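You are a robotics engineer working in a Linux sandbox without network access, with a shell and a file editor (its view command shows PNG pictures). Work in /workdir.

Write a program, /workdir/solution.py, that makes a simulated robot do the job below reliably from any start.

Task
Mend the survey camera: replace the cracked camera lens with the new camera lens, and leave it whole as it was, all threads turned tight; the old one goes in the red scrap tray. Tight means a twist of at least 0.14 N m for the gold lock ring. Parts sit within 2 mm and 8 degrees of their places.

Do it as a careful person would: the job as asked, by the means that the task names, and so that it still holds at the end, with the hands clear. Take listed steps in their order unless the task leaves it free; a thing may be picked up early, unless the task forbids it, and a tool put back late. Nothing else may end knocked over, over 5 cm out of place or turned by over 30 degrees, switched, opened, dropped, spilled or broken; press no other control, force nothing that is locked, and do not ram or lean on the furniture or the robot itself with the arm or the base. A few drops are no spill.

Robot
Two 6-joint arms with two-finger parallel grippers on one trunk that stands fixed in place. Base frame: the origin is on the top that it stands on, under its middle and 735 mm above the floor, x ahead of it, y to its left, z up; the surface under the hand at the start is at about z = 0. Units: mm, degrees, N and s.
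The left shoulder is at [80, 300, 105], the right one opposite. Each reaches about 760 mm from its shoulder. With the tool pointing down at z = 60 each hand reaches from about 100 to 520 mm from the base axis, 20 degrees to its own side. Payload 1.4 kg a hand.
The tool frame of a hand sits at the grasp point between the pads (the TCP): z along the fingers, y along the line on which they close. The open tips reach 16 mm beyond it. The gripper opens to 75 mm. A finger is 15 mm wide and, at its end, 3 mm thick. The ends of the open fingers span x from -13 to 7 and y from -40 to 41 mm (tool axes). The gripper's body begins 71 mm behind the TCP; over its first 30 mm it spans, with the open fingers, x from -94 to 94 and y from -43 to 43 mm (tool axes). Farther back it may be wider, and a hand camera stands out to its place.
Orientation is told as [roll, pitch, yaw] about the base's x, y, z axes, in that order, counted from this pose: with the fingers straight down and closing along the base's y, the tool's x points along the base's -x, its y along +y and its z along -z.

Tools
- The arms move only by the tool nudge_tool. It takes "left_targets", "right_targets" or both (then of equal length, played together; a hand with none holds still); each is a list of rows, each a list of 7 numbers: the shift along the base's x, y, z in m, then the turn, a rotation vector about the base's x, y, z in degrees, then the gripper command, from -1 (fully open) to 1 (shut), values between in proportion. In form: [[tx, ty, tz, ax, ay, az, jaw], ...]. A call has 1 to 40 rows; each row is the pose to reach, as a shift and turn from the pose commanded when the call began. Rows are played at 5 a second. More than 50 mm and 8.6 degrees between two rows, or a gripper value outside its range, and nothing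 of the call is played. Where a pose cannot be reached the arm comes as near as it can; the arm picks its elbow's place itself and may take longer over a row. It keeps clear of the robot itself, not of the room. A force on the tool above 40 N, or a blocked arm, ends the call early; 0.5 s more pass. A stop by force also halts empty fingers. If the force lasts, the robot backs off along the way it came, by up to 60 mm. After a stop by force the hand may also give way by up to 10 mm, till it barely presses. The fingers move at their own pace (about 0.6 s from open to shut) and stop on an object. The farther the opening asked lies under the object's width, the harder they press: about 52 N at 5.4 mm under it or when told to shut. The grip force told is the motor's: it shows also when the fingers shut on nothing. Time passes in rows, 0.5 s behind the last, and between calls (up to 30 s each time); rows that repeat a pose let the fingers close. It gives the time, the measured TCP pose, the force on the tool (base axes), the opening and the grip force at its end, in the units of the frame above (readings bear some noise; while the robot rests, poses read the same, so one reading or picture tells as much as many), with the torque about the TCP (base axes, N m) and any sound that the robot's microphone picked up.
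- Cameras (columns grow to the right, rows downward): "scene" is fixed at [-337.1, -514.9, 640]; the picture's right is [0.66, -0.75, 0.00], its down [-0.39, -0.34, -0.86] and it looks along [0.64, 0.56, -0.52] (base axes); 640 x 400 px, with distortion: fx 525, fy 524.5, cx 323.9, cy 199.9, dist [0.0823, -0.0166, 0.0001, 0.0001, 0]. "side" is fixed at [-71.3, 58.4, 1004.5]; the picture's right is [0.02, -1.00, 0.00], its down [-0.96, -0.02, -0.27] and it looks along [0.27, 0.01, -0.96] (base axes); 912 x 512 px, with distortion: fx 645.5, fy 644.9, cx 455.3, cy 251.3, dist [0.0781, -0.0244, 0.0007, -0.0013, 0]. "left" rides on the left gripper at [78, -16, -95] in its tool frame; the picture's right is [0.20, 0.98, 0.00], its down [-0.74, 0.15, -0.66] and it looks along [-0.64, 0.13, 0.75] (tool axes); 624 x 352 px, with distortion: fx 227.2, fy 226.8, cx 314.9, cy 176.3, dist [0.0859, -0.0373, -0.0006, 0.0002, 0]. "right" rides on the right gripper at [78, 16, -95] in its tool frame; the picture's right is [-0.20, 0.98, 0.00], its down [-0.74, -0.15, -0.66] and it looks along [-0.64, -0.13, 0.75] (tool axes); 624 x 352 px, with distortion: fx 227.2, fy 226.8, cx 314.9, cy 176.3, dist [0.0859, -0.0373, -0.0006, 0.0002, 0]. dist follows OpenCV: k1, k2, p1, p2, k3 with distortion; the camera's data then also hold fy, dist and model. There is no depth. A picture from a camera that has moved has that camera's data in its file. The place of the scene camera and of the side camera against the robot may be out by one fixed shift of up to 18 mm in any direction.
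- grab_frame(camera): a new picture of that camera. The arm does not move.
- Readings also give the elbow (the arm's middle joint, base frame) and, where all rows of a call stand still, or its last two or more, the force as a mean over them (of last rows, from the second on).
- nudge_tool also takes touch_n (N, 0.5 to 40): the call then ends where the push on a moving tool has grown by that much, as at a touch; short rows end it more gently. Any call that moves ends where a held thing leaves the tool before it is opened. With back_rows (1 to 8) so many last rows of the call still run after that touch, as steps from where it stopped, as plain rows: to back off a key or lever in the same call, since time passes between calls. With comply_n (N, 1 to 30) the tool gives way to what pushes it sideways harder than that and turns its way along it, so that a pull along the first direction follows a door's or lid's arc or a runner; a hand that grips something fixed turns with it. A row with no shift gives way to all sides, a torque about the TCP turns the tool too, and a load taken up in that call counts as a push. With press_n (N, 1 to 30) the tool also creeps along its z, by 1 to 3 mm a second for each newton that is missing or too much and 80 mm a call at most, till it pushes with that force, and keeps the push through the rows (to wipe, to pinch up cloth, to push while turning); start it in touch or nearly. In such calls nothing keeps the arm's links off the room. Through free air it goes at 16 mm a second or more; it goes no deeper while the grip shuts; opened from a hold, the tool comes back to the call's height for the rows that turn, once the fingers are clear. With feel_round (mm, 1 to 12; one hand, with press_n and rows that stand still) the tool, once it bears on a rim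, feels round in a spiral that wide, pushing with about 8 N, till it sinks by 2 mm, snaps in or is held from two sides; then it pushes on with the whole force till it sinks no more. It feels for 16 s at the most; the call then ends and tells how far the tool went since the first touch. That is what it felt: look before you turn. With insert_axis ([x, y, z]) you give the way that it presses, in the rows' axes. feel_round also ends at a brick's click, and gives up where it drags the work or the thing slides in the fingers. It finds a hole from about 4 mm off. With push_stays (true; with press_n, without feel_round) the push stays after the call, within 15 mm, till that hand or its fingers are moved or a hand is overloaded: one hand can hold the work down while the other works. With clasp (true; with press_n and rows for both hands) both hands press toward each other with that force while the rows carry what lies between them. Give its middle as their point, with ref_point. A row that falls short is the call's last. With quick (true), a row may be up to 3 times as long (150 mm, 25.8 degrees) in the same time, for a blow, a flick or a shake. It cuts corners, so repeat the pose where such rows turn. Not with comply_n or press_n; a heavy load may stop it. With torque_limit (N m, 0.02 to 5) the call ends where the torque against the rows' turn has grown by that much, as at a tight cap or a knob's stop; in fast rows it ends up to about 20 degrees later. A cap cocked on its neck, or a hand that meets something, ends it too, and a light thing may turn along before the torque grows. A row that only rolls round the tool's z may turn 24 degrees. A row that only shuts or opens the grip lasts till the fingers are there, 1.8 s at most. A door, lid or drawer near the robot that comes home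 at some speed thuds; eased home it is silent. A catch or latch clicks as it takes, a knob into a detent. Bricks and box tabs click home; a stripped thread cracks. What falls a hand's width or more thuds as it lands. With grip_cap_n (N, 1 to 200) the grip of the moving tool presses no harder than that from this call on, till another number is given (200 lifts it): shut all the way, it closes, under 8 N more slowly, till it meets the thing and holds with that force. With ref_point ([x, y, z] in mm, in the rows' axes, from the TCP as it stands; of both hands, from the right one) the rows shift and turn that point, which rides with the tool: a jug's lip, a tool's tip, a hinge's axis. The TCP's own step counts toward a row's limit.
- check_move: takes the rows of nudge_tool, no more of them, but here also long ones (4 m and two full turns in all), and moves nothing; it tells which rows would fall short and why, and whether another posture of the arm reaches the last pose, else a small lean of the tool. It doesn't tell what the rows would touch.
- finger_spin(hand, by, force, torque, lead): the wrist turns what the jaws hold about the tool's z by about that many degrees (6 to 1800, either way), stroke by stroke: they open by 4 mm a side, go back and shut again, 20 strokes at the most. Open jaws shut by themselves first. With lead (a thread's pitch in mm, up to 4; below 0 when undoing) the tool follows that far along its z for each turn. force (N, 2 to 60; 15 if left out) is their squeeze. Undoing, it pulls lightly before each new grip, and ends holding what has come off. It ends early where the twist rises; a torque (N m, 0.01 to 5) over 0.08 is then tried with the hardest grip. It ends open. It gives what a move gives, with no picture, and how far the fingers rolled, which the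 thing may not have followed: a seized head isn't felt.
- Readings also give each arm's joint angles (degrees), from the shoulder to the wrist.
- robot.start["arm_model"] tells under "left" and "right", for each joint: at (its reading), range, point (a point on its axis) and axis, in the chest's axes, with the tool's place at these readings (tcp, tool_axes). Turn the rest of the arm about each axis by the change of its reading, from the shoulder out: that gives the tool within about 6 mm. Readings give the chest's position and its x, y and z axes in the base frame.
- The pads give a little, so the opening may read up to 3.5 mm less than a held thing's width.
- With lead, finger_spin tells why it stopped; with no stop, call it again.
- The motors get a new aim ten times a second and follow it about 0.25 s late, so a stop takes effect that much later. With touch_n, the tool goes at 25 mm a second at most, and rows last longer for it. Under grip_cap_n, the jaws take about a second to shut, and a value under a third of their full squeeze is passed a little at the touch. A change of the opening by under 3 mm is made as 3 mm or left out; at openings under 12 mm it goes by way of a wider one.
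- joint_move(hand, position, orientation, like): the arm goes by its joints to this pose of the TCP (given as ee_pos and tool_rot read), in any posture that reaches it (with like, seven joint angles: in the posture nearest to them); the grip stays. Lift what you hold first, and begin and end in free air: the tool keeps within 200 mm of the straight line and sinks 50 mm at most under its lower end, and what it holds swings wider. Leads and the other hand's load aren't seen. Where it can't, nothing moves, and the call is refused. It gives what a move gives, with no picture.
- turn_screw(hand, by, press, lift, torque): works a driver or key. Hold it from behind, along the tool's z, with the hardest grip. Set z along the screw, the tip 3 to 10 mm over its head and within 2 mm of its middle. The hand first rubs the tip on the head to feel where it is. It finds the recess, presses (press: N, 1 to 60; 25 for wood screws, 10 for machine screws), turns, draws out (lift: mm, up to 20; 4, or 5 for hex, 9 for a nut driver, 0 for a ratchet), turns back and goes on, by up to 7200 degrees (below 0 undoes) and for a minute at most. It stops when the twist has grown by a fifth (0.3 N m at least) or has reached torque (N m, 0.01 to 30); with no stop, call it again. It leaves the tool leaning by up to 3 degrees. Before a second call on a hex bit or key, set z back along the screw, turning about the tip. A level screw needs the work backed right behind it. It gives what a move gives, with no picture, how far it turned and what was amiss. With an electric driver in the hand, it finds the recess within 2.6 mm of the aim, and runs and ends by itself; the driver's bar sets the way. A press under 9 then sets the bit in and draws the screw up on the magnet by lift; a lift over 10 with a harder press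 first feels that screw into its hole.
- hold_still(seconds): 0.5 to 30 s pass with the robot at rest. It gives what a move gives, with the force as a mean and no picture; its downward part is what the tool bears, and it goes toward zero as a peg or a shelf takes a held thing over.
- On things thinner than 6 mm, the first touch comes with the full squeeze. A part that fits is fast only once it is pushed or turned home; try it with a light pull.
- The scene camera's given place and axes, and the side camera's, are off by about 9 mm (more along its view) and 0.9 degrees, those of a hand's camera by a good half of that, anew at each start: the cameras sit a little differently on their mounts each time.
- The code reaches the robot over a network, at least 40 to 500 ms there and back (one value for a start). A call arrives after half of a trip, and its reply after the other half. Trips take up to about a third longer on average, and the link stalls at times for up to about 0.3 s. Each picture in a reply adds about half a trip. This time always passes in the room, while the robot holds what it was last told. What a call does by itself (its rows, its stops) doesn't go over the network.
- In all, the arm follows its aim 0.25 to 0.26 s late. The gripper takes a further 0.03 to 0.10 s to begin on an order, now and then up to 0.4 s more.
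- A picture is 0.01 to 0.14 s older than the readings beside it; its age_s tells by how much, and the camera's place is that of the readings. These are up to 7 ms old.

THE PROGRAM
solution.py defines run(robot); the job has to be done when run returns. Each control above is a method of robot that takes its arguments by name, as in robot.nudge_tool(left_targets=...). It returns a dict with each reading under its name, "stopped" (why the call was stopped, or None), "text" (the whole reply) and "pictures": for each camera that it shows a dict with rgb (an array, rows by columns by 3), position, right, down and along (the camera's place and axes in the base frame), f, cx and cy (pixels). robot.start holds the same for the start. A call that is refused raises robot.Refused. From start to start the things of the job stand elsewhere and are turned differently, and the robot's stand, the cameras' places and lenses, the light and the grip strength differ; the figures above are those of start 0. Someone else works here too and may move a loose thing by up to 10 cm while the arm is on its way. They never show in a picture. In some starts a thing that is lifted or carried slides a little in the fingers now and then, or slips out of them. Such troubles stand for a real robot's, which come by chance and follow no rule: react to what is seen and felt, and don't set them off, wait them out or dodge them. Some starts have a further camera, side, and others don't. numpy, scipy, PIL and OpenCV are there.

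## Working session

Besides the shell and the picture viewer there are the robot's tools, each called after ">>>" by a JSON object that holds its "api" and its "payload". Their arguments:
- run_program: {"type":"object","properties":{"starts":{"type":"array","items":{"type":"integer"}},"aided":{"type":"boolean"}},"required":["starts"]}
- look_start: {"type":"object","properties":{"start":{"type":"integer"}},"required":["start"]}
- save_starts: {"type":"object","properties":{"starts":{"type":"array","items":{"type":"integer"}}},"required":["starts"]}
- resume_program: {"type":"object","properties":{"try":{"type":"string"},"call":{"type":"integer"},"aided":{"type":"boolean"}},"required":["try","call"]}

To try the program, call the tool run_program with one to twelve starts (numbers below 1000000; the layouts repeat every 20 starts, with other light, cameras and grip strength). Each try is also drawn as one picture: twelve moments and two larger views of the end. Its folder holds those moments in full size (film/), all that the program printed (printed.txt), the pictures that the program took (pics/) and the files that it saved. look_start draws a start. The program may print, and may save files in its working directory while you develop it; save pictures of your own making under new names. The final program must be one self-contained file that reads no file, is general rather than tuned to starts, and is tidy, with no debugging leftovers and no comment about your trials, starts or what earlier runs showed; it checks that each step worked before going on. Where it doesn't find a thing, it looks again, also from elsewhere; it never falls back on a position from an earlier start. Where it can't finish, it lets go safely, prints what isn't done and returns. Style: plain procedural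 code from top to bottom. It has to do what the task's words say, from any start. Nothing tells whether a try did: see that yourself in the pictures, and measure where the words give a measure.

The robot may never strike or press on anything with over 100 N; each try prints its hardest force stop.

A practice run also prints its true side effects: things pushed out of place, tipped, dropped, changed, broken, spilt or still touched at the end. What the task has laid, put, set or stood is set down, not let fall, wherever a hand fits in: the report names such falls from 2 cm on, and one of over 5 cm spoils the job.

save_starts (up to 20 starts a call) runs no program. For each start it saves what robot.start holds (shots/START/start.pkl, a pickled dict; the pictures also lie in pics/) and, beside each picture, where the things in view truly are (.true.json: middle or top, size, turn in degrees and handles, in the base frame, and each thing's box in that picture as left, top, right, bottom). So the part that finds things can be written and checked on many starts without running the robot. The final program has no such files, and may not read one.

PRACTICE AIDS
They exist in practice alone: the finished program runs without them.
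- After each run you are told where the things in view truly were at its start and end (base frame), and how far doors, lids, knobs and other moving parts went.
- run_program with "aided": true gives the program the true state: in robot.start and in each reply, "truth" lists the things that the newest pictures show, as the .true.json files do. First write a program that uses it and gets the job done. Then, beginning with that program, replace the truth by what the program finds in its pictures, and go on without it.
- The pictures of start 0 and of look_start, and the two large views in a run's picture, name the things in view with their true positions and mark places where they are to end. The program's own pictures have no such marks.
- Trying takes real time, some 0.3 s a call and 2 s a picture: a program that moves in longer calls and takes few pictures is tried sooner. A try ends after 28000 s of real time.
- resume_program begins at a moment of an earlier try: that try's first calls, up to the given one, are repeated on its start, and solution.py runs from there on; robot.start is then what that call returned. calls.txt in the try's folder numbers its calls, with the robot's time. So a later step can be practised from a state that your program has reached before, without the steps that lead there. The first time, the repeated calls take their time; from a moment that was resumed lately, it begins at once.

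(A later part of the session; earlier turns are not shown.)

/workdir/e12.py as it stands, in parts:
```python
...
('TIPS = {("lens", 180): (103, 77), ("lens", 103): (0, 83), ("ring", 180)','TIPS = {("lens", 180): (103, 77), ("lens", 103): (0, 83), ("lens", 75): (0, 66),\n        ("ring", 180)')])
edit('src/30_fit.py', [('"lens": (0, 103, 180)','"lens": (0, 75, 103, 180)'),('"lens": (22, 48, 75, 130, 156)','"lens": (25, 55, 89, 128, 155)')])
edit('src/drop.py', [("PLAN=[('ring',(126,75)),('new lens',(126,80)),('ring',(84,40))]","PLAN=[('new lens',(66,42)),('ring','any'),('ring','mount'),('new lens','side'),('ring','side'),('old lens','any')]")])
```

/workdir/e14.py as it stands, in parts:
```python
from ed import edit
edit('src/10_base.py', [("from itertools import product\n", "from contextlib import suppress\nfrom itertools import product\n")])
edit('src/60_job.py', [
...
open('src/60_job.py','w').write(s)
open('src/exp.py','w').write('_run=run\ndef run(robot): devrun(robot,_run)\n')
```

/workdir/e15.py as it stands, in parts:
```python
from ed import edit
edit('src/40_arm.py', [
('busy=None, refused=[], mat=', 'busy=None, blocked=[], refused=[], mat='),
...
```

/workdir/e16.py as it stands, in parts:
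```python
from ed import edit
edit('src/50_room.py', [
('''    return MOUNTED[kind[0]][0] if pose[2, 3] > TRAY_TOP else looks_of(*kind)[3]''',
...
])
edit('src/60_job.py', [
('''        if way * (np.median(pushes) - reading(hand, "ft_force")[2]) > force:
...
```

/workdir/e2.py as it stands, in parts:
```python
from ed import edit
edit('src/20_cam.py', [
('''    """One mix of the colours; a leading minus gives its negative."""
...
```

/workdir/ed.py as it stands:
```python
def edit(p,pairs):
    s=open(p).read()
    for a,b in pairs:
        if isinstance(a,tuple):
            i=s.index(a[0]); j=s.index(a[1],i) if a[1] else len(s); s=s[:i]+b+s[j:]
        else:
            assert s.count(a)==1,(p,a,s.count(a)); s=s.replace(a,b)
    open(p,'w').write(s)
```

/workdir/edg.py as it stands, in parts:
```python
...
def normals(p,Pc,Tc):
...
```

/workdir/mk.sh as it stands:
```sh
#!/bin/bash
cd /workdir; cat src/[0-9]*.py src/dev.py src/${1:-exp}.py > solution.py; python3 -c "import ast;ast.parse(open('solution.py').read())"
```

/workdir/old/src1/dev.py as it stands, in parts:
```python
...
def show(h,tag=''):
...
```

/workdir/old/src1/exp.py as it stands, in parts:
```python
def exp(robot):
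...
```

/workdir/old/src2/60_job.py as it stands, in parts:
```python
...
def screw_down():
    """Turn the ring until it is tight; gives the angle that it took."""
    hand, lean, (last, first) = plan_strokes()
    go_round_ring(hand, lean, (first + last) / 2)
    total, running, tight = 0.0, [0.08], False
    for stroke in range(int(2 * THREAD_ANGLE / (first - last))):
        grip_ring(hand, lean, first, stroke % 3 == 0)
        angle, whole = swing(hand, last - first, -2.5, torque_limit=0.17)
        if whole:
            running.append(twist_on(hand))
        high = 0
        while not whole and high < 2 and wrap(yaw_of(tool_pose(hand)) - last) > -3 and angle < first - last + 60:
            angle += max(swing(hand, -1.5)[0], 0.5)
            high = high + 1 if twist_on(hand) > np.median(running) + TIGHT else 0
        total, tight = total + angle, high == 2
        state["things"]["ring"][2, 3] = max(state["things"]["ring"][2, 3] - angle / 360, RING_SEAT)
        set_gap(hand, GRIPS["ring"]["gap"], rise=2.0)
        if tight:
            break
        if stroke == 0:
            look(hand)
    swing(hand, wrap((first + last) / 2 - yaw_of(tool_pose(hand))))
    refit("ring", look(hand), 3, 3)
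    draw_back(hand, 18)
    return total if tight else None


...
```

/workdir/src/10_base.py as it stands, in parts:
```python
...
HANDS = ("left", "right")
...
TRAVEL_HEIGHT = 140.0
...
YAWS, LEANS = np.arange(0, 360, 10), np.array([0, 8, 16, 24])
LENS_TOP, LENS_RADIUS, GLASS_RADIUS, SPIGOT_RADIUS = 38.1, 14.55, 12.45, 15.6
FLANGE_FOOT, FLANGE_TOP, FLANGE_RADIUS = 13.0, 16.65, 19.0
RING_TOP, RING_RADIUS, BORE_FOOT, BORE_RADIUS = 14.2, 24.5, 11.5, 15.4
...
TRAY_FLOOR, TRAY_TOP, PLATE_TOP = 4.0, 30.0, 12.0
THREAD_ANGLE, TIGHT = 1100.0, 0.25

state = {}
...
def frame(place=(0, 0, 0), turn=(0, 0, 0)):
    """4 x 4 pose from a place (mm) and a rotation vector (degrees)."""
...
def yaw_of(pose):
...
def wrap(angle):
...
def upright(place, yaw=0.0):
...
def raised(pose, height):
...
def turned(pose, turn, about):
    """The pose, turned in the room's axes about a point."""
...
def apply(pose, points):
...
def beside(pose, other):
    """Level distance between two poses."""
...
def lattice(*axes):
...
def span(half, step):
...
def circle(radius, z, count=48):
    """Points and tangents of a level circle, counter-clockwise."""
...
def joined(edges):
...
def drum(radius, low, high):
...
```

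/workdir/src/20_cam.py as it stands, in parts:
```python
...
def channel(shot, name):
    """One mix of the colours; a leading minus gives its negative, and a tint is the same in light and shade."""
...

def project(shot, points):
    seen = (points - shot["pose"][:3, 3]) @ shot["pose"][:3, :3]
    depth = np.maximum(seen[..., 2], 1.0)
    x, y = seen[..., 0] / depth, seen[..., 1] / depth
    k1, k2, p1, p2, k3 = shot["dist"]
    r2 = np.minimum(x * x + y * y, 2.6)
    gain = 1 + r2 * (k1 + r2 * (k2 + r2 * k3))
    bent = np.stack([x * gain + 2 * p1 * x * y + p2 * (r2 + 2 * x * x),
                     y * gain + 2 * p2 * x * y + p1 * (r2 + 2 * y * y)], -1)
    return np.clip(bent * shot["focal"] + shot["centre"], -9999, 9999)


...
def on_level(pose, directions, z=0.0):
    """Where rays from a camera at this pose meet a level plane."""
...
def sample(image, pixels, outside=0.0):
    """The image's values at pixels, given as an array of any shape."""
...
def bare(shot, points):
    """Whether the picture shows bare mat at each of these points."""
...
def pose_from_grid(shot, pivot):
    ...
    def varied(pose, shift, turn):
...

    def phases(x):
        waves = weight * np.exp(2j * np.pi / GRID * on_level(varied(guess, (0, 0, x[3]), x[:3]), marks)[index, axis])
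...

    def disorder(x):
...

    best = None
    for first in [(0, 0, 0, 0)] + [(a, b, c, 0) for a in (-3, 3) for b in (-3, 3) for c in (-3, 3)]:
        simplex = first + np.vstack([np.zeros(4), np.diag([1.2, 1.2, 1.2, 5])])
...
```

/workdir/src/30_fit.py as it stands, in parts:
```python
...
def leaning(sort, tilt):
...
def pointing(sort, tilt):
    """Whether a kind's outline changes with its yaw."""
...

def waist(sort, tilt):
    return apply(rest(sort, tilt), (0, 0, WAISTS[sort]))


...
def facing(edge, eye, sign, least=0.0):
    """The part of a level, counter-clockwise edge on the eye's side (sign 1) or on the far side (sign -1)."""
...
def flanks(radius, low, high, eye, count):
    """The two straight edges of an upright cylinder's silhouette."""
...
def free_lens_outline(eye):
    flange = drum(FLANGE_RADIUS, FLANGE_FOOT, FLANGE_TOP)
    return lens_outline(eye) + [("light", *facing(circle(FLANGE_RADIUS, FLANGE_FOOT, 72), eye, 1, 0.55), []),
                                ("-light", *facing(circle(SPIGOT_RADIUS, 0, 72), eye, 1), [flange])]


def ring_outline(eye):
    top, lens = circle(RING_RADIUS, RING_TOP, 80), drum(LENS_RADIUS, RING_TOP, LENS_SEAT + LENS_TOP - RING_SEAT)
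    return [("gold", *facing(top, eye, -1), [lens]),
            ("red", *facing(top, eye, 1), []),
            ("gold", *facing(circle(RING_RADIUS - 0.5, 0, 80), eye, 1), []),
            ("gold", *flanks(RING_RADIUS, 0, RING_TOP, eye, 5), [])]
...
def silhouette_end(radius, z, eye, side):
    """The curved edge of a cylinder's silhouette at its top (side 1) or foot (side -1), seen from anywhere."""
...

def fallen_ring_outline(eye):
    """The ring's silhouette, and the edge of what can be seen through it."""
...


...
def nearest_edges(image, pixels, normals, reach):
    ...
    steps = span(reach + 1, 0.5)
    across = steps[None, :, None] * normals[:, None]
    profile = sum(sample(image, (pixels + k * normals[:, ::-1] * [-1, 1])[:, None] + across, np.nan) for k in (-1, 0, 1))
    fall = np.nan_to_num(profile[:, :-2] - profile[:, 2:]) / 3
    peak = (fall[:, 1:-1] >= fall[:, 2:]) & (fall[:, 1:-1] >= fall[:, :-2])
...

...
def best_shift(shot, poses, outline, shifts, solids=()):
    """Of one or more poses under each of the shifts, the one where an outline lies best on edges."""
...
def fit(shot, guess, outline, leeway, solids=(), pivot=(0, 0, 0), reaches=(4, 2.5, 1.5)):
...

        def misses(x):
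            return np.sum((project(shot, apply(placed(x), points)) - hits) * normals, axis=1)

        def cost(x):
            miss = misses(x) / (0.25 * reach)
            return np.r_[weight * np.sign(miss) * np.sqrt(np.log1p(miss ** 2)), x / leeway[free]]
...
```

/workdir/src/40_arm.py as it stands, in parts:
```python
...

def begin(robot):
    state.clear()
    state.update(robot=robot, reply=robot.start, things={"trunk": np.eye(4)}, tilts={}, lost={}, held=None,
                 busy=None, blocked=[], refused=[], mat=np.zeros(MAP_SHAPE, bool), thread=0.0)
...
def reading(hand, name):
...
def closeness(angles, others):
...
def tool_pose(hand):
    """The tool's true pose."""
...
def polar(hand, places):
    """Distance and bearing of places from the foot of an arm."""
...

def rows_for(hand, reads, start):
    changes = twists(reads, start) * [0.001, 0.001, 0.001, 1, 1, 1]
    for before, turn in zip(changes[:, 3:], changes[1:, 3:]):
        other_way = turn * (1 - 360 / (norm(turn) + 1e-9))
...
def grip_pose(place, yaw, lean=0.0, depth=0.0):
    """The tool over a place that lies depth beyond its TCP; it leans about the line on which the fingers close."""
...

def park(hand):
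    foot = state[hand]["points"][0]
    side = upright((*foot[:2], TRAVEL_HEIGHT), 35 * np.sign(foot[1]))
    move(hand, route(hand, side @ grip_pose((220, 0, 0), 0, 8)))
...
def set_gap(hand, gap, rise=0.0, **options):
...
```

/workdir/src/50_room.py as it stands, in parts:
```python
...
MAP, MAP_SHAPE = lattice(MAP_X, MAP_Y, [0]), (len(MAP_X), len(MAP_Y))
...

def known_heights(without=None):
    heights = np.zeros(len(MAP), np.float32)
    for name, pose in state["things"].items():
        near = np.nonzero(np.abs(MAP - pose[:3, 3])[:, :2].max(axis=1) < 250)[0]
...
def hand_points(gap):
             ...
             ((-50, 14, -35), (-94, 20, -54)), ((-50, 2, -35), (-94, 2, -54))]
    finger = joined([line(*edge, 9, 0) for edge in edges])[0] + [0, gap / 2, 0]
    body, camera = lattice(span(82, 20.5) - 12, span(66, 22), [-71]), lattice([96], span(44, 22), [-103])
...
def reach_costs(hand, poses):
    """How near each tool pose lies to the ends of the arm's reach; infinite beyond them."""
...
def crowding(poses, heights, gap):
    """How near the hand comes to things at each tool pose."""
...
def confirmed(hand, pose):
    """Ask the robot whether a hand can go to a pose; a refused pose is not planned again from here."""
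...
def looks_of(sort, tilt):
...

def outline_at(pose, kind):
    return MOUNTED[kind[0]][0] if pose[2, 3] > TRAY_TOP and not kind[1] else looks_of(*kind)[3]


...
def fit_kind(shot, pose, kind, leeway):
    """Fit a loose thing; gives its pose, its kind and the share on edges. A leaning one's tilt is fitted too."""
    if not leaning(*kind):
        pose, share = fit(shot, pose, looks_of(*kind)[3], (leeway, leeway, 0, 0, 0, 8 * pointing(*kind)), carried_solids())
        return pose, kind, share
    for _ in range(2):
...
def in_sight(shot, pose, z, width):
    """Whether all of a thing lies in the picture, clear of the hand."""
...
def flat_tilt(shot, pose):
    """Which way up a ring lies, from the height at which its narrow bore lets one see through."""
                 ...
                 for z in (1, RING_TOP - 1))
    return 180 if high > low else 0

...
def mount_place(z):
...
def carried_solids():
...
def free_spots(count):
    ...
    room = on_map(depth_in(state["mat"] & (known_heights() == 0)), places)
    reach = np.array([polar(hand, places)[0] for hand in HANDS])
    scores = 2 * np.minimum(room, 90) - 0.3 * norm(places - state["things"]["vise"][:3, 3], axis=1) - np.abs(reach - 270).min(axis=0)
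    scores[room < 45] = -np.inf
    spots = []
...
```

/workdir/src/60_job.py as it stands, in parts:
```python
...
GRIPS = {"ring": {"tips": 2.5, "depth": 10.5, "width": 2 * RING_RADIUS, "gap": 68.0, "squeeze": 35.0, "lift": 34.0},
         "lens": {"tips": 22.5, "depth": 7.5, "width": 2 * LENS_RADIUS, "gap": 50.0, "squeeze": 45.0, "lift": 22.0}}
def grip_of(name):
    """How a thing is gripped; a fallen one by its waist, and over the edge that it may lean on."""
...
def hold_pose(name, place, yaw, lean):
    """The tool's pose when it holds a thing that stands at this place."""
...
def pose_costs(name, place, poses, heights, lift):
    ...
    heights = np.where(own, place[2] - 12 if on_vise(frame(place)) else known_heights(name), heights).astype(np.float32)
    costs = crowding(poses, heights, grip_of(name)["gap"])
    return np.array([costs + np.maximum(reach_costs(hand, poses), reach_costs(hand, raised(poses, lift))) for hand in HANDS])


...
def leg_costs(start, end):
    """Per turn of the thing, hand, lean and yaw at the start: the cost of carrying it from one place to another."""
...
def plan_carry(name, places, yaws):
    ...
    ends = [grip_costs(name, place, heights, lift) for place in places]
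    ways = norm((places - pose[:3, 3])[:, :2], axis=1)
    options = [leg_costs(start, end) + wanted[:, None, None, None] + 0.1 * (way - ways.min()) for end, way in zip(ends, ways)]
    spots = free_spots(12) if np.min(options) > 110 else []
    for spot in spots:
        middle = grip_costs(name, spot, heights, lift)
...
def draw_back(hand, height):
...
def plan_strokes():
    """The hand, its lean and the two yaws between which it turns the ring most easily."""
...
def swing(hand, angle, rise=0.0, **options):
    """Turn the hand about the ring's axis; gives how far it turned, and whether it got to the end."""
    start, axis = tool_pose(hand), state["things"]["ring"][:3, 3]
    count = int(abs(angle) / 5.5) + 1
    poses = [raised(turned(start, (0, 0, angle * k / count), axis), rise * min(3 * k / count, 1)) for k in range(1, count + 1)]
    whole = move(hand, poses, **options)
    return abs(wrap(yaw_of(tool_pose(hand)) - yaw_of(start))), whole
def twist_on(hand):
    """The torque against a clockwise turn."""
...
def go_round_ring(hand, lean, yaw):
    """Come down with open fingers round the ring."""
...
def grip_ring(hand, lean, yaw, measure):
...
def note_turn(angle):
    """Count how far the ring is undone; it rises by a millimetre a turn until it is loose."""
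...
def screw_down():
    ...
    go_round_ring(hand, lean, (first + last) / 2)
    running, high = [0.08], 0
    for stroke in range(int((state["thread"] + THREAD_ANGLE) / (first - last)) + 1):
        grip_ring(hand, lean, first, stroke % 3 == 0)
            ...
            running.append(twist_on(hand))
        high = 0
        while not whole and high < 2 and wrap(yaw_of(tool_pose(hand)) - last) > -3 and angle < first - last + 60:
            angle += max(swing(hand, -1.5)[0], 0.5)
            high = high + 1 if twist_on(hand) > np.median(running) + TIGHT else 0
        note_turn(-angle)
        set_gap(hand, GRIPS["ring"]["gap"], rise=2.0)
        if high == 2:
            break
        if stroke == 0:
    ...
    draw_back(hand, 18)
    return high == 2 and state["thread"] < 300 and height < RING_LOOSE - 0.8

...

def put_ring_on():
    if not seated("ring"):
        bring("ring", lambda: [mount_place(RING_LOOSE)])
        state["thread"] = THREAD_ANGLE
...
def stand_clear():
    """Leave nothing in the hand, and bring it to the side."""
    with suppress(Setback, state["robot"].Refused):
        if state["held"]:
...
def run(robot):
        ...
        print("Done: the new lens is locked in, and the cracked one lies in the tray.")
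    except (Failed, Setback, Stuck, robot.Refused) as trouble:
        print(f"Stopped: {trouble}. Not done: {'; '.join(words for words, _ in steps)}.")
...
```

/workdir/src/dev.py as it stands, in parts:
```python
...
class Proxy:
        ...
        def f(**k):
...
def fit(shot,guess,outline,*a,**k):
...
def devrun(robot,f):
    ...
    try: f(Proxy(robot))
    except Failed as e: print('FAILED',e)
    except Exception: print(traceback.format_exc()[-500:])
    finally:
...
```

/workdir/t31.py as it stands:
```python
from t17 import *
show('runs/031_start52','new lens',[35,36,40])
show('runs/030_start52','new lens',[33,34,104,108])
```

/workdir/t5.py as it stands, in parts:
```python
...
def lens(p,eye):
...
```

```bash
cd /workdir; for r in 033_start61 033_start65 031_start56 033_start60 033_start71 033_start62; do echo -n "$r: "; sed -n '/screw_down/,$p' runs/$r/log.txt | grep -E "twist_on|swing (left|right) -[0-9]{2}|grew" | awk '/twist_on/{printf "%s ",$NF} /swing/{if($4<-25 && $5!="->") printf "[%s] ",$(NF-1)} /grew/{printf "STOP "}' | sed 's/[(,]//g' | cut -c1-420; echo; done
cat > src/tight.py <<'EOF'
def breakaway(tag):
    hand, lean, (first, last) = plan_strokes()
    go_round_ring(hand, lean, (first + last) / 2); grip_ring(hand, lean, first, True)
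    y0=yaw_of(tool_pose(hand)); out=[]
    for k in range(14):
        swing(hand, 1.5 if k<8 else 8); out.append('%.0f:%.2f'%(wrap(yaw_of(tool_pose(hand))-y0),-twist_on(hand)))
    print(tag,' '.join(out)); note_turn(wrap(yaw_of(tool_pose(hand))-y0))
    set_gap(hand, GRIPS["ring"]["gap"]); out=[]
    for k in range(3): swing(hand, 3); out.append('%.2f'%-twist_on(hand))
    print(' open',' '.join(out)); draw_back(hand,18)
_tro=take_ring_off
def take_ring_off(): breakaway('as found'); _tro()
_lnl=lock_new_lens
def lock_new_lens(): _lnl(); breakaway('as left')
_run=run
def run(robot): devrun(robot,_run)
EOF
./mk.sh tight
```

```text
033_start61: [118.40] 0.08 [118.64] 0.09 [118.73] 0.09 [118.79] 0.12 [118.28] 0.10 [118.35] 0.08 [119.35] 0.06 [118.82] 0.13 [118.53] 0.07 STOP [62.70] -0.11 0.15 0.28 0.26 0.28 0.56 0.79 

033_start65: [119.15] 0.03 [118.84] 0.06 [118.30] 0.06 [118.78] 0.05 [118.55] 0.05 [118.46] 0.11 [118.65] 0.13 [118.65] 0.08 [119.28] 0.06 STOP [32.66] -0.09 0.08 0.35 0.31 0.26 0.33 0.30 0.34 0.31 0.61 0.73 

031_start56: [119.16] 0.19 [119.17] 0.04 [118.67] 0.02 [118.87] 0.06 [118.76] 0.09 [118.64] 0.12 [119.27] 0.04 [119.16] 0.08 [119.13] -0.02 STOP [77.81] 0.11 0.21 0.19 0.22 0.25 0.33 0.26 0.26 0.22 0.41 0.55 

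033_start60: [118.61] 0.06 [118.00] 0.04 [118.59] 0.10 [118.36] 0.09 [118.37] 0.09 [117.77] 0.05 [118.83] 0.07 [118.35] 0.09 [117.95] 0.18 STOP [9.80] -0.10 0.06 0.19 0.25 0.31 0.29 0.26 0.27 0.34 0.30 0.52 0.66 

033_start71: [118.65] 0.03 [118.76] 0.06 [118.83] 0.07 [118.60] 0.08 [119.02] 0.10 [118.63] 0.03 [118.43] 0.08 [118.84] 0.05 [117.65] 0.24 STOP [5.40] 0.01 0.14 0.28 0.27 0.28 0.31 0.30 0.57 0.76 

033_start62: [118.73] 0.04 [118.43] 0.18 [119.04] 0.15 [119.00] 0.03 [118.26] 0.20 [118.40] 0.07 [118.59] 0.23 [118.57] 0.00 [118.07] 0.23 STOP [21.98] -0.05 0.04 0.27 0.35 0.30 0.33 0.33 0.34 0.33 0.27 0.26 0.25 0.32 0.39 0.51 
```

>>> {"api": "run_program", "payload": {"starts": [61,2], "aided": true}}

```text
start 61: the program ran to its end; ended at 742 s after 420 calls; force stops 0; side effects: none; picture: runs/034_start61/film.png
truly, at the start (base frame, mm): new camera lens middle [236.0, 198.0, 20.0], turned -1.0 degrees; gold lock ring middle [280.0, 50.0, 79.0], turned -90.0 degrees; cracked camera lens middle [280.0, 50.0, 83.0], turned -90.0 degrees; optic scrap top [250.0, -185.0, 4.0], turned -94.0 degrees; leaflet middle [490.0, 147.0, 133.0], turned -87.0 degrees; red scrap tray middle [250.0, -185.0, 15.0], turned -94.0 degrees; red motor arm middle [620.0, -270.0, 25.0], turned 170.0 degrees; black cell carrier middle [520.0, -470.0, 49.0], turned -100.0 degrees
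truly, at the end (base frame, mm): new camera lens middle [280.0, 50.0, 83.0], turned -91.0 degrees; gold lock ring middle [280.0, 50.0, 79.0], turned 142.0 degrees; cracked camera lens middle [259.0, -165.0, 24.0], turned -108.0 degrees; optic scrap top [250.0, -185.0, 4.0], turned -94.0 degrees; red scrap tray middle [250.0, -185.0, 15.0], turned -94.0 degrees; black cell carrier middle [520.0, -470.0, 49.0], turned -100.0 degrees; leaflet middle [490.0, 147.0, 133.0], turned -87.0 degrees; red motor arm middle [620.0, -270.0, 25.0], turned 170.0 degrees
as found 0:0.11 0:0.28 2:0.21 3:0.27 5:0.27 6:0.29 8:0.24 10:0.30 18:0.15 27:0.04 35:0.03 43:0.04 51:0.02 59:0.04
 open 0.03 0.06 0.04
as left 0:0.02 1:0.20 2:0.20 3:0.25 5:0.33 6:0.26 8:0.29 9:0.31 17:0.24 26:0.13 34:0.04 42:0.03 50:-0.02 58:0.03
 open 0.07 0.02 0.00
Done: the new lens is locked in, and the cracked one lies in the tray.
cpu 19 thread 66 setbacks []

start 2: the program ran to its end; ended at 832 s after 440 calls; force stops 0; side effects: none; picture: runs/034_start2/film.png
truly, at the start (base frame, mm): new camera lens middle [360.0, 117.0, 20.0], turned -19.0 degrees; gold lock ring middle [380.0, 0.0, 79.0], turned -90.0 degrees; cracked camera lens middle [380.0, 0.0, 83.0], turned -90.0 degrees; optic scrap top [350.0, -235.0, 4.0], turned -94.0 degrees; red scrap tray middle [350.0, -235.0, 15.0], turned -94.0 degrees; red motor arm middle [720.0, -320.0, 25.0], turned 170.0 degrees; black cell carrier middle [620.0, -520.0, 49.0], turned -100.0 degrees; leaflet middle [614.0, 3.0, 133.0], turned -96.0 degrees
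truly, at the end (base frame, mm): new camera lens middle [380.0, 0.0, 83.0], turned -91.0 degrees; gold lock ring middle [380.0, 0.0, 79.0], turned 130.0 degrees; cracked camera lens middle [350.0, -214.0, 24.0], turned -109.0 degrees; optic scrap top [350.0, -235.0, 4.0], turned -94.0 degrees; red scrap tray middle [350.0, -235.0, 15.0], turned -94.0 degrees; black cell carrier middle [620.0, -520.0, 49.0], turned -100.0 degrees
as found 0:0.03 1:0.20 2:0.20 4:0.25 6:0.15 7:0.22 8:0.16 10:0.31 18:0.24 27:0.06 35:0.02 43:0.05 51:-0.00 59:0.04
 open 0.05 0.04 -0.01
as left 0:0.19 1:0.26 3:0.23 5:0.20 6:0.20 7:0.35 9:0.29 10:0.16 18:0.30 26:0.23 35:0.20 43:0.06 51:-0.02 59:0.01
 open 0.01 0.02 0.04
Done: the new lens is locked in, and the cracked one lies in the tray.
cpu 19 thread 66 setbacks []
```

```bash
cd /workdir; python3 - <<'EOF'
from ed import edit
edit('src/10_base.py',[('THREAD_ANGLE, TIGHT = 1100.0, 0.25','THREAD_ANGLE, TIGHT = 1100.0, 0.35')])
edit('src/60_job.py',[
('    running, high = [0.08], 0\n','    running, tight = [0.08], False\n'),
('''        high = 0
        while not whole and high < 2 and wrap''','''        while not (whole or tight) and wrap'''),
('''            high = high + 1 if twist_on(hand) > np.median(running) + TIGHT else 0
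''','''            tight = twist_on(hand) > np.median(running) + TIGHT
'''),
('        if high == 2:\n','        if tight:\n'),
('    return high == 2 and state','    return tight and state'),
])
EOF
cat > src/00_head.py <<'EOF'
"""Replace the survey camera's cracked lens.

The lock ring is unscrewed and set aside, the cracked lens goes into the scrap tray, the new lens is
seated with its key in the slot, and the ring is screwed down tight. The hands' cameras guide all
of it: the mat's grid tells where a hand truly is, and the things are measured by their outlines.
Lengths are in mm, angles in degrees, forces in N and torques in N m; a pose is a 4 x 4 matrix.
"""
EOF
cat > final.sh <<'EOF'
#!/bin/bash
cd /workdir; cat src/[0-9]*.py > solution.py; python3 -c "import ast;ast.parse(open('solution.py').read())"
EOF
chmod +x final.sh; ./final.sh; wc solution.py; awk 'length>125{print FILENAME":"NR": "length}' solution.py | wc -l; python3 -m pyflakes solution.py 2>&1 | head; python3 - <<'EOF'
import ast,re
s=open('/workdir/solution.py').read(); t=ast.parse(s)
names=[n.name for n in t.body if isinstance(n,(ast.FunctionDef,ast.ClassDef))]+[x.id for n in t.body if isinstance(n,ast.Assign) for tg in n.targets for x in ast.walk(tg) if isinstance(x,ast.Name)]
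print('unused',[n for n in names if len(re.findall(r'\b'+n+r'\b',s))<2]); print('dups',{n for n in names if names.count(n)>1})
print([ (i+1,len(l)) for i,l in enumerate(s.split('\n')) if len(l)>120])
EOF
```

```text
 1797 10269 81359 solution.py
16
python3.13: No module named pyflakes
unused ['run']
dups set()
[(313, 123), (444, 130), (445, 124), (447, 128), (457, 130), (511, 121), (527, 124), (643, 126), (662, 122), (702, 130), (836, 124), (900, 132), (938, 135), (990, 123), (993, 121), (1008, 134), (1017, 122), (1026, 132), (1180, 130), (1193, 133), (1234, 125), (1271, 126), (1276, 129), (1306, 127), (1370, 123), (1575, 122), (1631, 130), (1640, 127)]
```

```bash
cd /workdir; awk 'length>120{print FILENAME":"FNR":"$0}' src/[0-9]*.py | sed 's/src\///'
```

```text
20_cam.py:158:        found = least_squares(lambda x: ((on_level(varied(pose, x[:3], x[3:]), marks)[index, axis] - lines) / pixel)[near],
30_fit.py:123:    band, flange = [circle(FLANGE_RADIUS, z, 60) for z in (FLANGE_FOOT, FLANGE_TOP)], drum(FLANGE_RADIUS, FLANGE_FOOT, FLANGE_TOP)
30_fit.py:124:    barrel = joined([flanks(LENS_RADIUS, FLANGE_TOP + 2, LENS_TOP, eye, 10), silhouette_end(LENS_RADIUS, LENS_TOP, eye, 1)])
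30_fit.py:126:    return [("-light", *barrel, [flange] * int(eye[2] < FLANGE_TOP)), ("-light", *spigot, [flange] * int(eye[2] > FLANGE_FOOT)),
30_fit.py:136:    clear = np.all([norm(points[:, :2] + slopes * (z - points[:, 2:]), axis=1) < radius + 0.01 for radius, z in openings], axis=0)
30_fit.py:190:    profile = sum(sample(image, (pixels + k * normals[:, ::-1] * [-1, 1])[:, None] + across, np.nan) for k in (-1, 0, 1))
30_fit.py:206:        score += np.clip(sample(image, pixels - 1.5 * normals) - sample(image, pixels + 1.5 * normals), -20, 20).sum(axis=1)
40_arm.py:72:    kernel = joint * jacobians @ jacobians.T + np.kron(fixed + closeness(angles, angles) + noise * np.eye(len(angles)), scale)
40_arm.py:91:    """For true tool poses: joint angles, degrees left to the nearest joint's end, and the poses as they would be read."""
40_arm.py:131:        state["mat"] |= bare(shot, MAP).reshape(MAP_SHAPE) & (norm(MAP - pose[:3, 3], axis=1) < 3 * pose[2, 3]).reshape(MAP_SHAPE)
50_room.py:13:         "vise": [(-60, 60, -100, 100, PLATE_TOP), (-33, 48, -39, 39, 60), (-30, 30, -58, 58, 45), (-22, 22, -122, -58, 46),
50_room.py:77:    edges = [((7, 3, 16), (7, 20, -42)), ((7, 0, 16), (7, 0, -42)), ((-6.5, 3, 16), (-50, 14, -35)), ((-6.5, 0, 16), (-50, 2, -35)),
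50_room.py:115:    poses = np.array([upright((*place[:2], 0), yaw) @ grip_pose((-back, 0, z), 0, lean, (TRAVEL_HEIGHT - z) / np.cos(np.radians(lean)))
50_room.py:167:        pose, share = fit(shot, pose, looks_of(*kind)[3], (leeway, leeway, 0, 0, 0, 8 * pointing(*kind)), carried_solids())
50_room.py:170:        fitted, share = fit(shot, pose, looks_of(*kind)[3], (leeway, leeway, 1, 0, 8, 8), carried_solids(), waist(*kind))
50_room.py:185:    low, high = (np.mean([sample(channel(shot, "gold"), project(shot, apply(pose, circle(radius, z)[0]))) for radius in (10, 12, 14)])
50_room.py:194:    sectors = [range(0, 180, 5)] if name == "tray" else np.arange(0, 360, 15).reshape(4, -1) if pointing(*kind) else [[0]]
50_room.py:203:        if lost and not in_sight(shot, pose, z, width) or kind in (("ring", 0), ("ring", 180)) and kind[1] != flat_tilt(shot, pose):
50_room.py:357:    pose = best_shift(shot, [upright(axis, yaw) for yaw in range(-90, 90, 2)], vise_outline, lattice(span(2, 2), span(2, 2), [0]))
50_room.py:370:    scores = 2 * np.minimum(room, 90) - 0.3 * norm(places - state["things"]["vise"][:3, 3], axis=1) - np.abs(reach - 270).min(axis=0)
60_job.py:33:    return np.array([costs + np.maximum(reach_costs(hand, poses), reach_costs(hand, raised(poses, lift))) for hand in HANDS])
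60_job.py:70:    options = [leg_costs(start, end) + wanted[:, None, None, None] + 0.1 * (way - ways.min()) for end, way in zip(ends, ways)]
60_job.py:75:        later = np.array([np.min(onward + np.roll(wanted, -turn)[:, None] + np.roll(square, turn)) for turn in range(len(YAWS))])
60_job.py:105:        if way * (np.median(pushes) - reading(hand, "ft_force")[2]) > force or way < 0 and beside(tool_pose(hand), goal) > 4.5:
60_job.py:169:    fits = [fit(shot, pose, outline, (0.2, 0.3, 1, 0, 0.4, 0), pivot=pivot, reaches=(3, 2, 1.5)) for pose in (guess, slid)]
60_job.py:374:    """The plan for a thing's next move: to where it can be stood up, to where it can be gripped anew, or to its place."""
60_job.py:430:        if np.isfinite(options.min()) and all(confirmed(HANDS[hand], hold_pose("ring", place, yaw, LEANS[lean])) for yaw in ends):
60_job.py:439:    poses = [raised(turned(start, (0, 0, angle * k / count), axis), rise * min(3 * k / count, 1)) for k in range(1, count + 1)]
```

```bash
cd /workdir; cat > e17.py <<'EOF'
from ed import edit
edit('src/20_cam.py', [
('''        found = least_squares(lambda x: ((on_level(varied(pose, x[:3], x[3:]), marks)[index, axis] - lines) / pixel)[near],
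                              np.zeros(6), loss="cauchy", f_scale=scale)
''','''        found = least_squares(misses, np.zeros(6), loss="cauchy", f_scale=scale)
'''),
('''    best = None
''','''    def misses(x):
        return ((on_level(varied(pose, x[:3], x[3:]), marks)[index, axis] - lines) / pixel)[near]

    best = None
'''),
('''def project(shot, points):
''','''def project(shot, points):
    """The pixels at which points in the room show."""
'''),
])
edit('src/30_fit.py', [
(('    band, flange = [circle','def fallen_ring_outline'),
'''    flange = drum(FLANGE_RADIUS, FLANGE_FOOT, FLANGE_TOP)
    barrel = flanks(LENS_RADIUS, FLANGE_TOP + 2, LENS_TOP, eye, 10), silhouette_end(LENS_RADIUS, LENS_TOP, eye, 1)
    spigot = flanks(SPIGOT_RADIUS, 0, FLANGE_FOOT - 2, eye, 6), silhouette_end(SPIGOT_RADIUS, 0, eye, -1)
    return [("-light", *joined(barrel), [flange] if eye[2] < FLANGE_TOP else []),
            ("-light", *joined(spigot), [flange] if eye[2] > FLANGE_FOOT else []),
            ("light", *facing(circle(FLANGE_RADIUS, FLANGE_FOOT, 60), eye, 1, 0.6), []),
            ("-light", *facing(circle(FLANGE_RADIUS, FLANGE_TOP, 60), eye, 1, 0.6), [])]


'''),
('''axis=1) < radius + 0.01 for radius, z in openings], axis=0)''','''axis=1) < radius + 0.01
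                    for radius, z in openings], axis=0)'''),
('''    across = steps[None, :, None] * normals[:, None]
    profile = sum(sample(image, (pixels + k * normals[:, ::-1] * [-1, 1])[:, None] + across, np.nan) for k in (-1, 0, 1))
''','''    across, along = steps[None, :, None] * normals[:, None], normals[:, ::-1] * [-1, 1]
    profile = sum(sample(image, (pixels + k * along)[:, None] + across, np.nan) for k in (-1, 0, 1))
'''),
('''        score += np.clip(sample(image, pixels - 1.5 * normals) - sample(image, pixels + 1.5 * normals), -20, 20).sum(axis=1)
''','''        falls = sample(image, pixels - 1.5 * normals) - sample(image, pixels + 1.5 * normals)
        score += np.clip(falls, -20, 20).sum(axis=1)
'''),
('''def waist(sort, tilt):
''','''def waist(sort, tilt):
    """The middle of a thing's widest part, in its level frame."""
'''),
])
edit('src/40_arm.py', [
('''    kernel = joint * jacobians @ jacobians.T + np.kron(fixed + closeness(angles, angles) + noise * np.eye(len(angles)), scale)
''','''    likeness = fixed + closeness(angles, angles) + noise * np.eye(len(angles))
    kernel = joint * jacobians @ jacobians.T + np.kron(likeness, scale)
'''),
('joint angles, degrees left to the nearest joint\'s end, and the poses as they would be read."""','joint angles, degrees left to the nearest joint\'s end, and the poses as read."""'),
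('''        state["mat"] |= bare(shot, MAP).reshape(MAP_SHAPE) & (norm(MAP - pose[:3, 3], axis=1) < 3 * pose[2, 3]).reshape(MAP_SHAPE)
''','''        near = norm(MAP - pose[:3, 3], axis=1) < 3 * pose[2, 3]
        state["mat"] |= (bare(shot, MAP) & near).reshape(MAP_SHAPE)
'''),
('''def begin(robot):
''','''def begin(robot):
    """Start with an empty map of the table, and with each arm's model as the robot gives it."""
'''),
('''def rows_for(hand, reads, start):
''','''def rows_for(hand, reads, start):
    """The rows of nudge_tool that lead from one pose through others, all as the motors would tell them."""
'''),
('''def park(hand):
''','''def park(hand):
    """Bring a hand out to its own side, clear of the work."""
'''),
])
edit('src/50_room.py', [
('''(-30, 30, -58, 58, 45), (-22, 22, -122, -58, 46),
                  (-21, 21''','''(-30, 30, -58, 58, 45),
                  (-22, 22, -122, -58, 46), (-21, 21'''),
(('    edges = [((7, 3, 16)','    finger = joined'),'''    edges = [((7, 3, 16), (7, 20, -42)), ((-6.5, 3, 16), (-50, 14, -35)), ((-50, 14, -35), (-94, 20, -54)),
             ((7, 0, 16), (7, 0, -42)), ((-6.5, 0, 16), (-50, 2, -35)), ((-50, 2, -35), (-94, 2, -54))]
'''),
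('''    poses = np.array([upright((*place[:2], 0), yaw) @ grip_pose((-back, 0, z), 0, lean, (TRAVEL_HEIGHT - z) / np.cos(np.radians(lean)))
                      for yaw, lean, back in options])
''','''    depths = (TRAVEL_HEIGHT - z) / np.cos(np.radians(options[:, 1]))
    poses = np.array([upright((*place[:2], 0), yaw) @ grip_pose((-back, 0, z), 0, lean, depth)
                      for (yaw, lean, back), depth in zip(options, depths)])
'''),
('''    if not leaning(*kind):
        pose, share = fit(shot, pose, looks_of(*kind)[3], (leeway, leeway, 0, 0, 0, 8 * pointing(*kind)), carried_solids())
''','''    solids = carried_solids()
    if not leaning(*kind):
        pose, share = fit(shot, pose, looks_of(*kind)[3], (leeway, leeway, 0, 0, 0, 8 * pointing(*kind)), solids)
'''),
('(leeway, leeway, 1, 0, 8, 8), carried_solids(), waist','(leeway, leeway, 1, 0, 8, 8), solids, waist'),
(('    low, high = (np.mean([sample','    return 180 if high'),
'''    rings = [np.vstack([circle(radius, z)[0] for radius in (10, 12, 14)]) for z in (1, RING_TOP - 1)]
    low, high = (sample(channel(shot, "gold"), project(shot, apply(pose, points))).mean() for points in rings)
'''),
('''    sectors = [range(0, 180, 5)] if name == "tray" else np.arange(0, 360, 15).reshape(4, -1) if pointing(*kind) else [[0]]
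''','''    sectors = np.arange(0, 360, 15).reshape(4, -1) if pointing(*kind) else [[0]]
    if name == "tray":
        sectors = [range(0, 180, 5)]
'''),
('''        if lost and not in_sight(shot, pose, z, width) or kind in (("ring", 0), ("ring", 180)) and kind[1] != flat_tilt(shot, pose):
            continue
''','''        if lost and not in_sight(shot, pose, z, width):
            continue
        if kind in (("ring", 0), ("ring", 180)) and kind[1] != flat_tilt(shot, pose):
            continue
'''),
('''    pose = best_shift(shot, [upright(axis, yaw) for yaw in range(-90, 90, 2)], vise_outline, lattice(span(2, 2), span(2, 2), [0]))
''','''    poses = [upright(axis, yaw) for yaw in range(-90, 90, 2)]
    pose = best_shift(shot, poses, vise_outline, lattice(span(2, 2), span(2, 2), [0]))
'''),
('''    reach = np.array([polar(hand, places)[0] for hand in HANDS])
    scores = 2 * np.minimum(room, 90) - 0.3 * norm(places - state["things"]["vise"][:3, 3], axis=1) - np.abs(reach - 270).min(axis=0)
''','''    stretch = np.min([np.abs(polar(hand, places)[0] - 270) for hand in HANDS], axis=0)
    scores = 2 * np.minimum(room, 90) - 0.3 * norm(places - mount_place(0), axis=1) - stretch
'''),
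('''def known_heights(without=None):
''','''def known_heights(without=None):
    """A map of how high the known things stand, if need be without one of them."""
'''),
('''def outline_at(pose, kind):
''','''def outline_at(pose, kind):
    """A thing's outline; less of it shows while it is seated on the mount."""
'''),
])
edit('src/60_job.py', [
('''    costs = crowding(poses, heights, grip_of(name)["gap"])
    return np.array([costs + np.maximum(reach_costs(hand, poses), reach_costs(hand, raised(poses, lift))) for hand in HANDS])
''','''    reach = [np.maximum(reach_costs(hand, poses), reach_costs(hand, raised(poses, lift))) for hand in HANDS]
    return crowding(poses, heights, grip_of(name)["gap"]) + np.array(reach)
'''),
('''    ways = norm((places - pose[:3, 3])[:, :2], axis=1)
    options = [leg_costs(start, end) + wanted[:, None, None, None] + 0.1 * (way - ways.min()) for end, way in zip(ends, ways)]
''','''    ways = norm((places - pose[:3, 3])[:, :2], axis=1)
    options = [leg_costs(start, end) + wanted[:, None, None, None] + 0.1 * detour
               for end, detour in zip(ends, ways - ways.min())]
'''),
('''np.roll(square, turn)) for turn in range(len(YAWS))])''','''np.roll(square, turn))
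                          for turn in range(len(YAWS))])'''),
('''        if way * (np.median(pushes) - reading(hand, "ft_force")[2]) > force or way < 0 and beside(tool_pose(hand), goal) > 4.5:
''','''        pushed_aside = way < 0 and beside(tool_pose(hand), goal) > 4.5
        if pushed_aside or way * (np.median(pushes) - reading(hand, "ft_force")[2]) > force:
'''),
('''reaches=(3, 2, 1.5)) for pose in (guess, slid)]''','''reaches=(3, 2, 1.5))
            for pose in (guess, slid)]'''),
('''"""The plan for a thing's next move: to where it can be stood up, to where it can be gripped anew, or to its place."""''',
 '''"""The plan for a thing's next move: to where it can be gripped anew or stood up, or else to its place."""'''),
('''        if np.isfinite(options.min()) and all(confirmed(HANDS[hand], hold_pose("ring", place, yaw, LEANS[lean])) for yaw in ends):
''','''        poses = [hold_pose("ring", place, yaw, LEANS[lean]) for yaw in ends]
        if np.isfinite(options.min()) and all(confirmed(HANDS[hand], pose) for pose in poses):
'''),
('''    count = int(abs(angle) / 5.5) + 1
    poses = [raised(turned(start, (0, 0, angle * k / count), axis), rise * min(3 * k / count, 1)) for k in range(1, count + 1)]
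''','''    shares = np.linspace(0, 1, int(abs(angle) / 5.5) + 2)[1:]
    poses = [raised(turned(start, (0, 0, angle * share), axis), rise * min(3 * share, 1)) for share in shares]
'''),
('''def take_ring_off():
''','''def take_ring_off():
    """Unscrew the ring and set it aside; where the thread still holds it, turn on."""
'''),
('''def put_ring_on():
''','''def put_ring_on():
    """Set the ring on the mount and screw it down; gives whether it got tight."""
'''),
('    except (Failed, Setback, Stuck, robot.Refused) as trouble:','    except Exception as trouble:'),
('    with suppress(Setback, state["robot"].Refused):','    with suppress(Setback, Failed, state["robot"].Refused):'),
])
edit('src/dev.py',[("    except Failed as e: print('FAILED',e)\n","")])
open('src/exp.py','w').write('''for n in 'look_round take_ring_off scrap_old_lens fit_new_lens lock_new_lens'.split():
    def wrapd(f):
        def g():
            try: return f()
            except (Failed,Setback,Stuck): raise
            except Exception: print(traceback.format_exc()[-500:]); raise
        return g
    globals()[n]=wrapd(globals()[n])
_run=run
def run(robot): devrun(robot,_run)
''')
EOF
python3 e17.py; ./mk.sh; awk 'length>120' src/[0-9]*.py | wc -l; python3 t31.py | cut -c1-100
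```

```text
0
031_start52 35 (22, 192) [(23, 0.65, 3, 68, -42), (23, 0.65, 3, 67, -42), (23, 0.64, 3, 67, -42), (2
031_start52 36 (22, 178) [(23, 0.7, 3, 68, -42), (23, 0.69, 3, 68, -42), (23, 0.69, 3, 68, -42), (25
031_start52 40 (22, 175) [(23, 0.71, 3, 67, -43), (22, 0.71, 3, 67, -43), (23, 0.7, 3, 68, -43), (23
030_start52 33 (103, 247) [(103, 0.87, 2, 0, -154)] 16.9s
030_start52 34 (103, 252) [(103, 1.02, 2, 0, -154)] 7.1s
030_start52 104 (0, 334) [] 12.3s
030_start52 108 (0, 365) [] 11.3s
```

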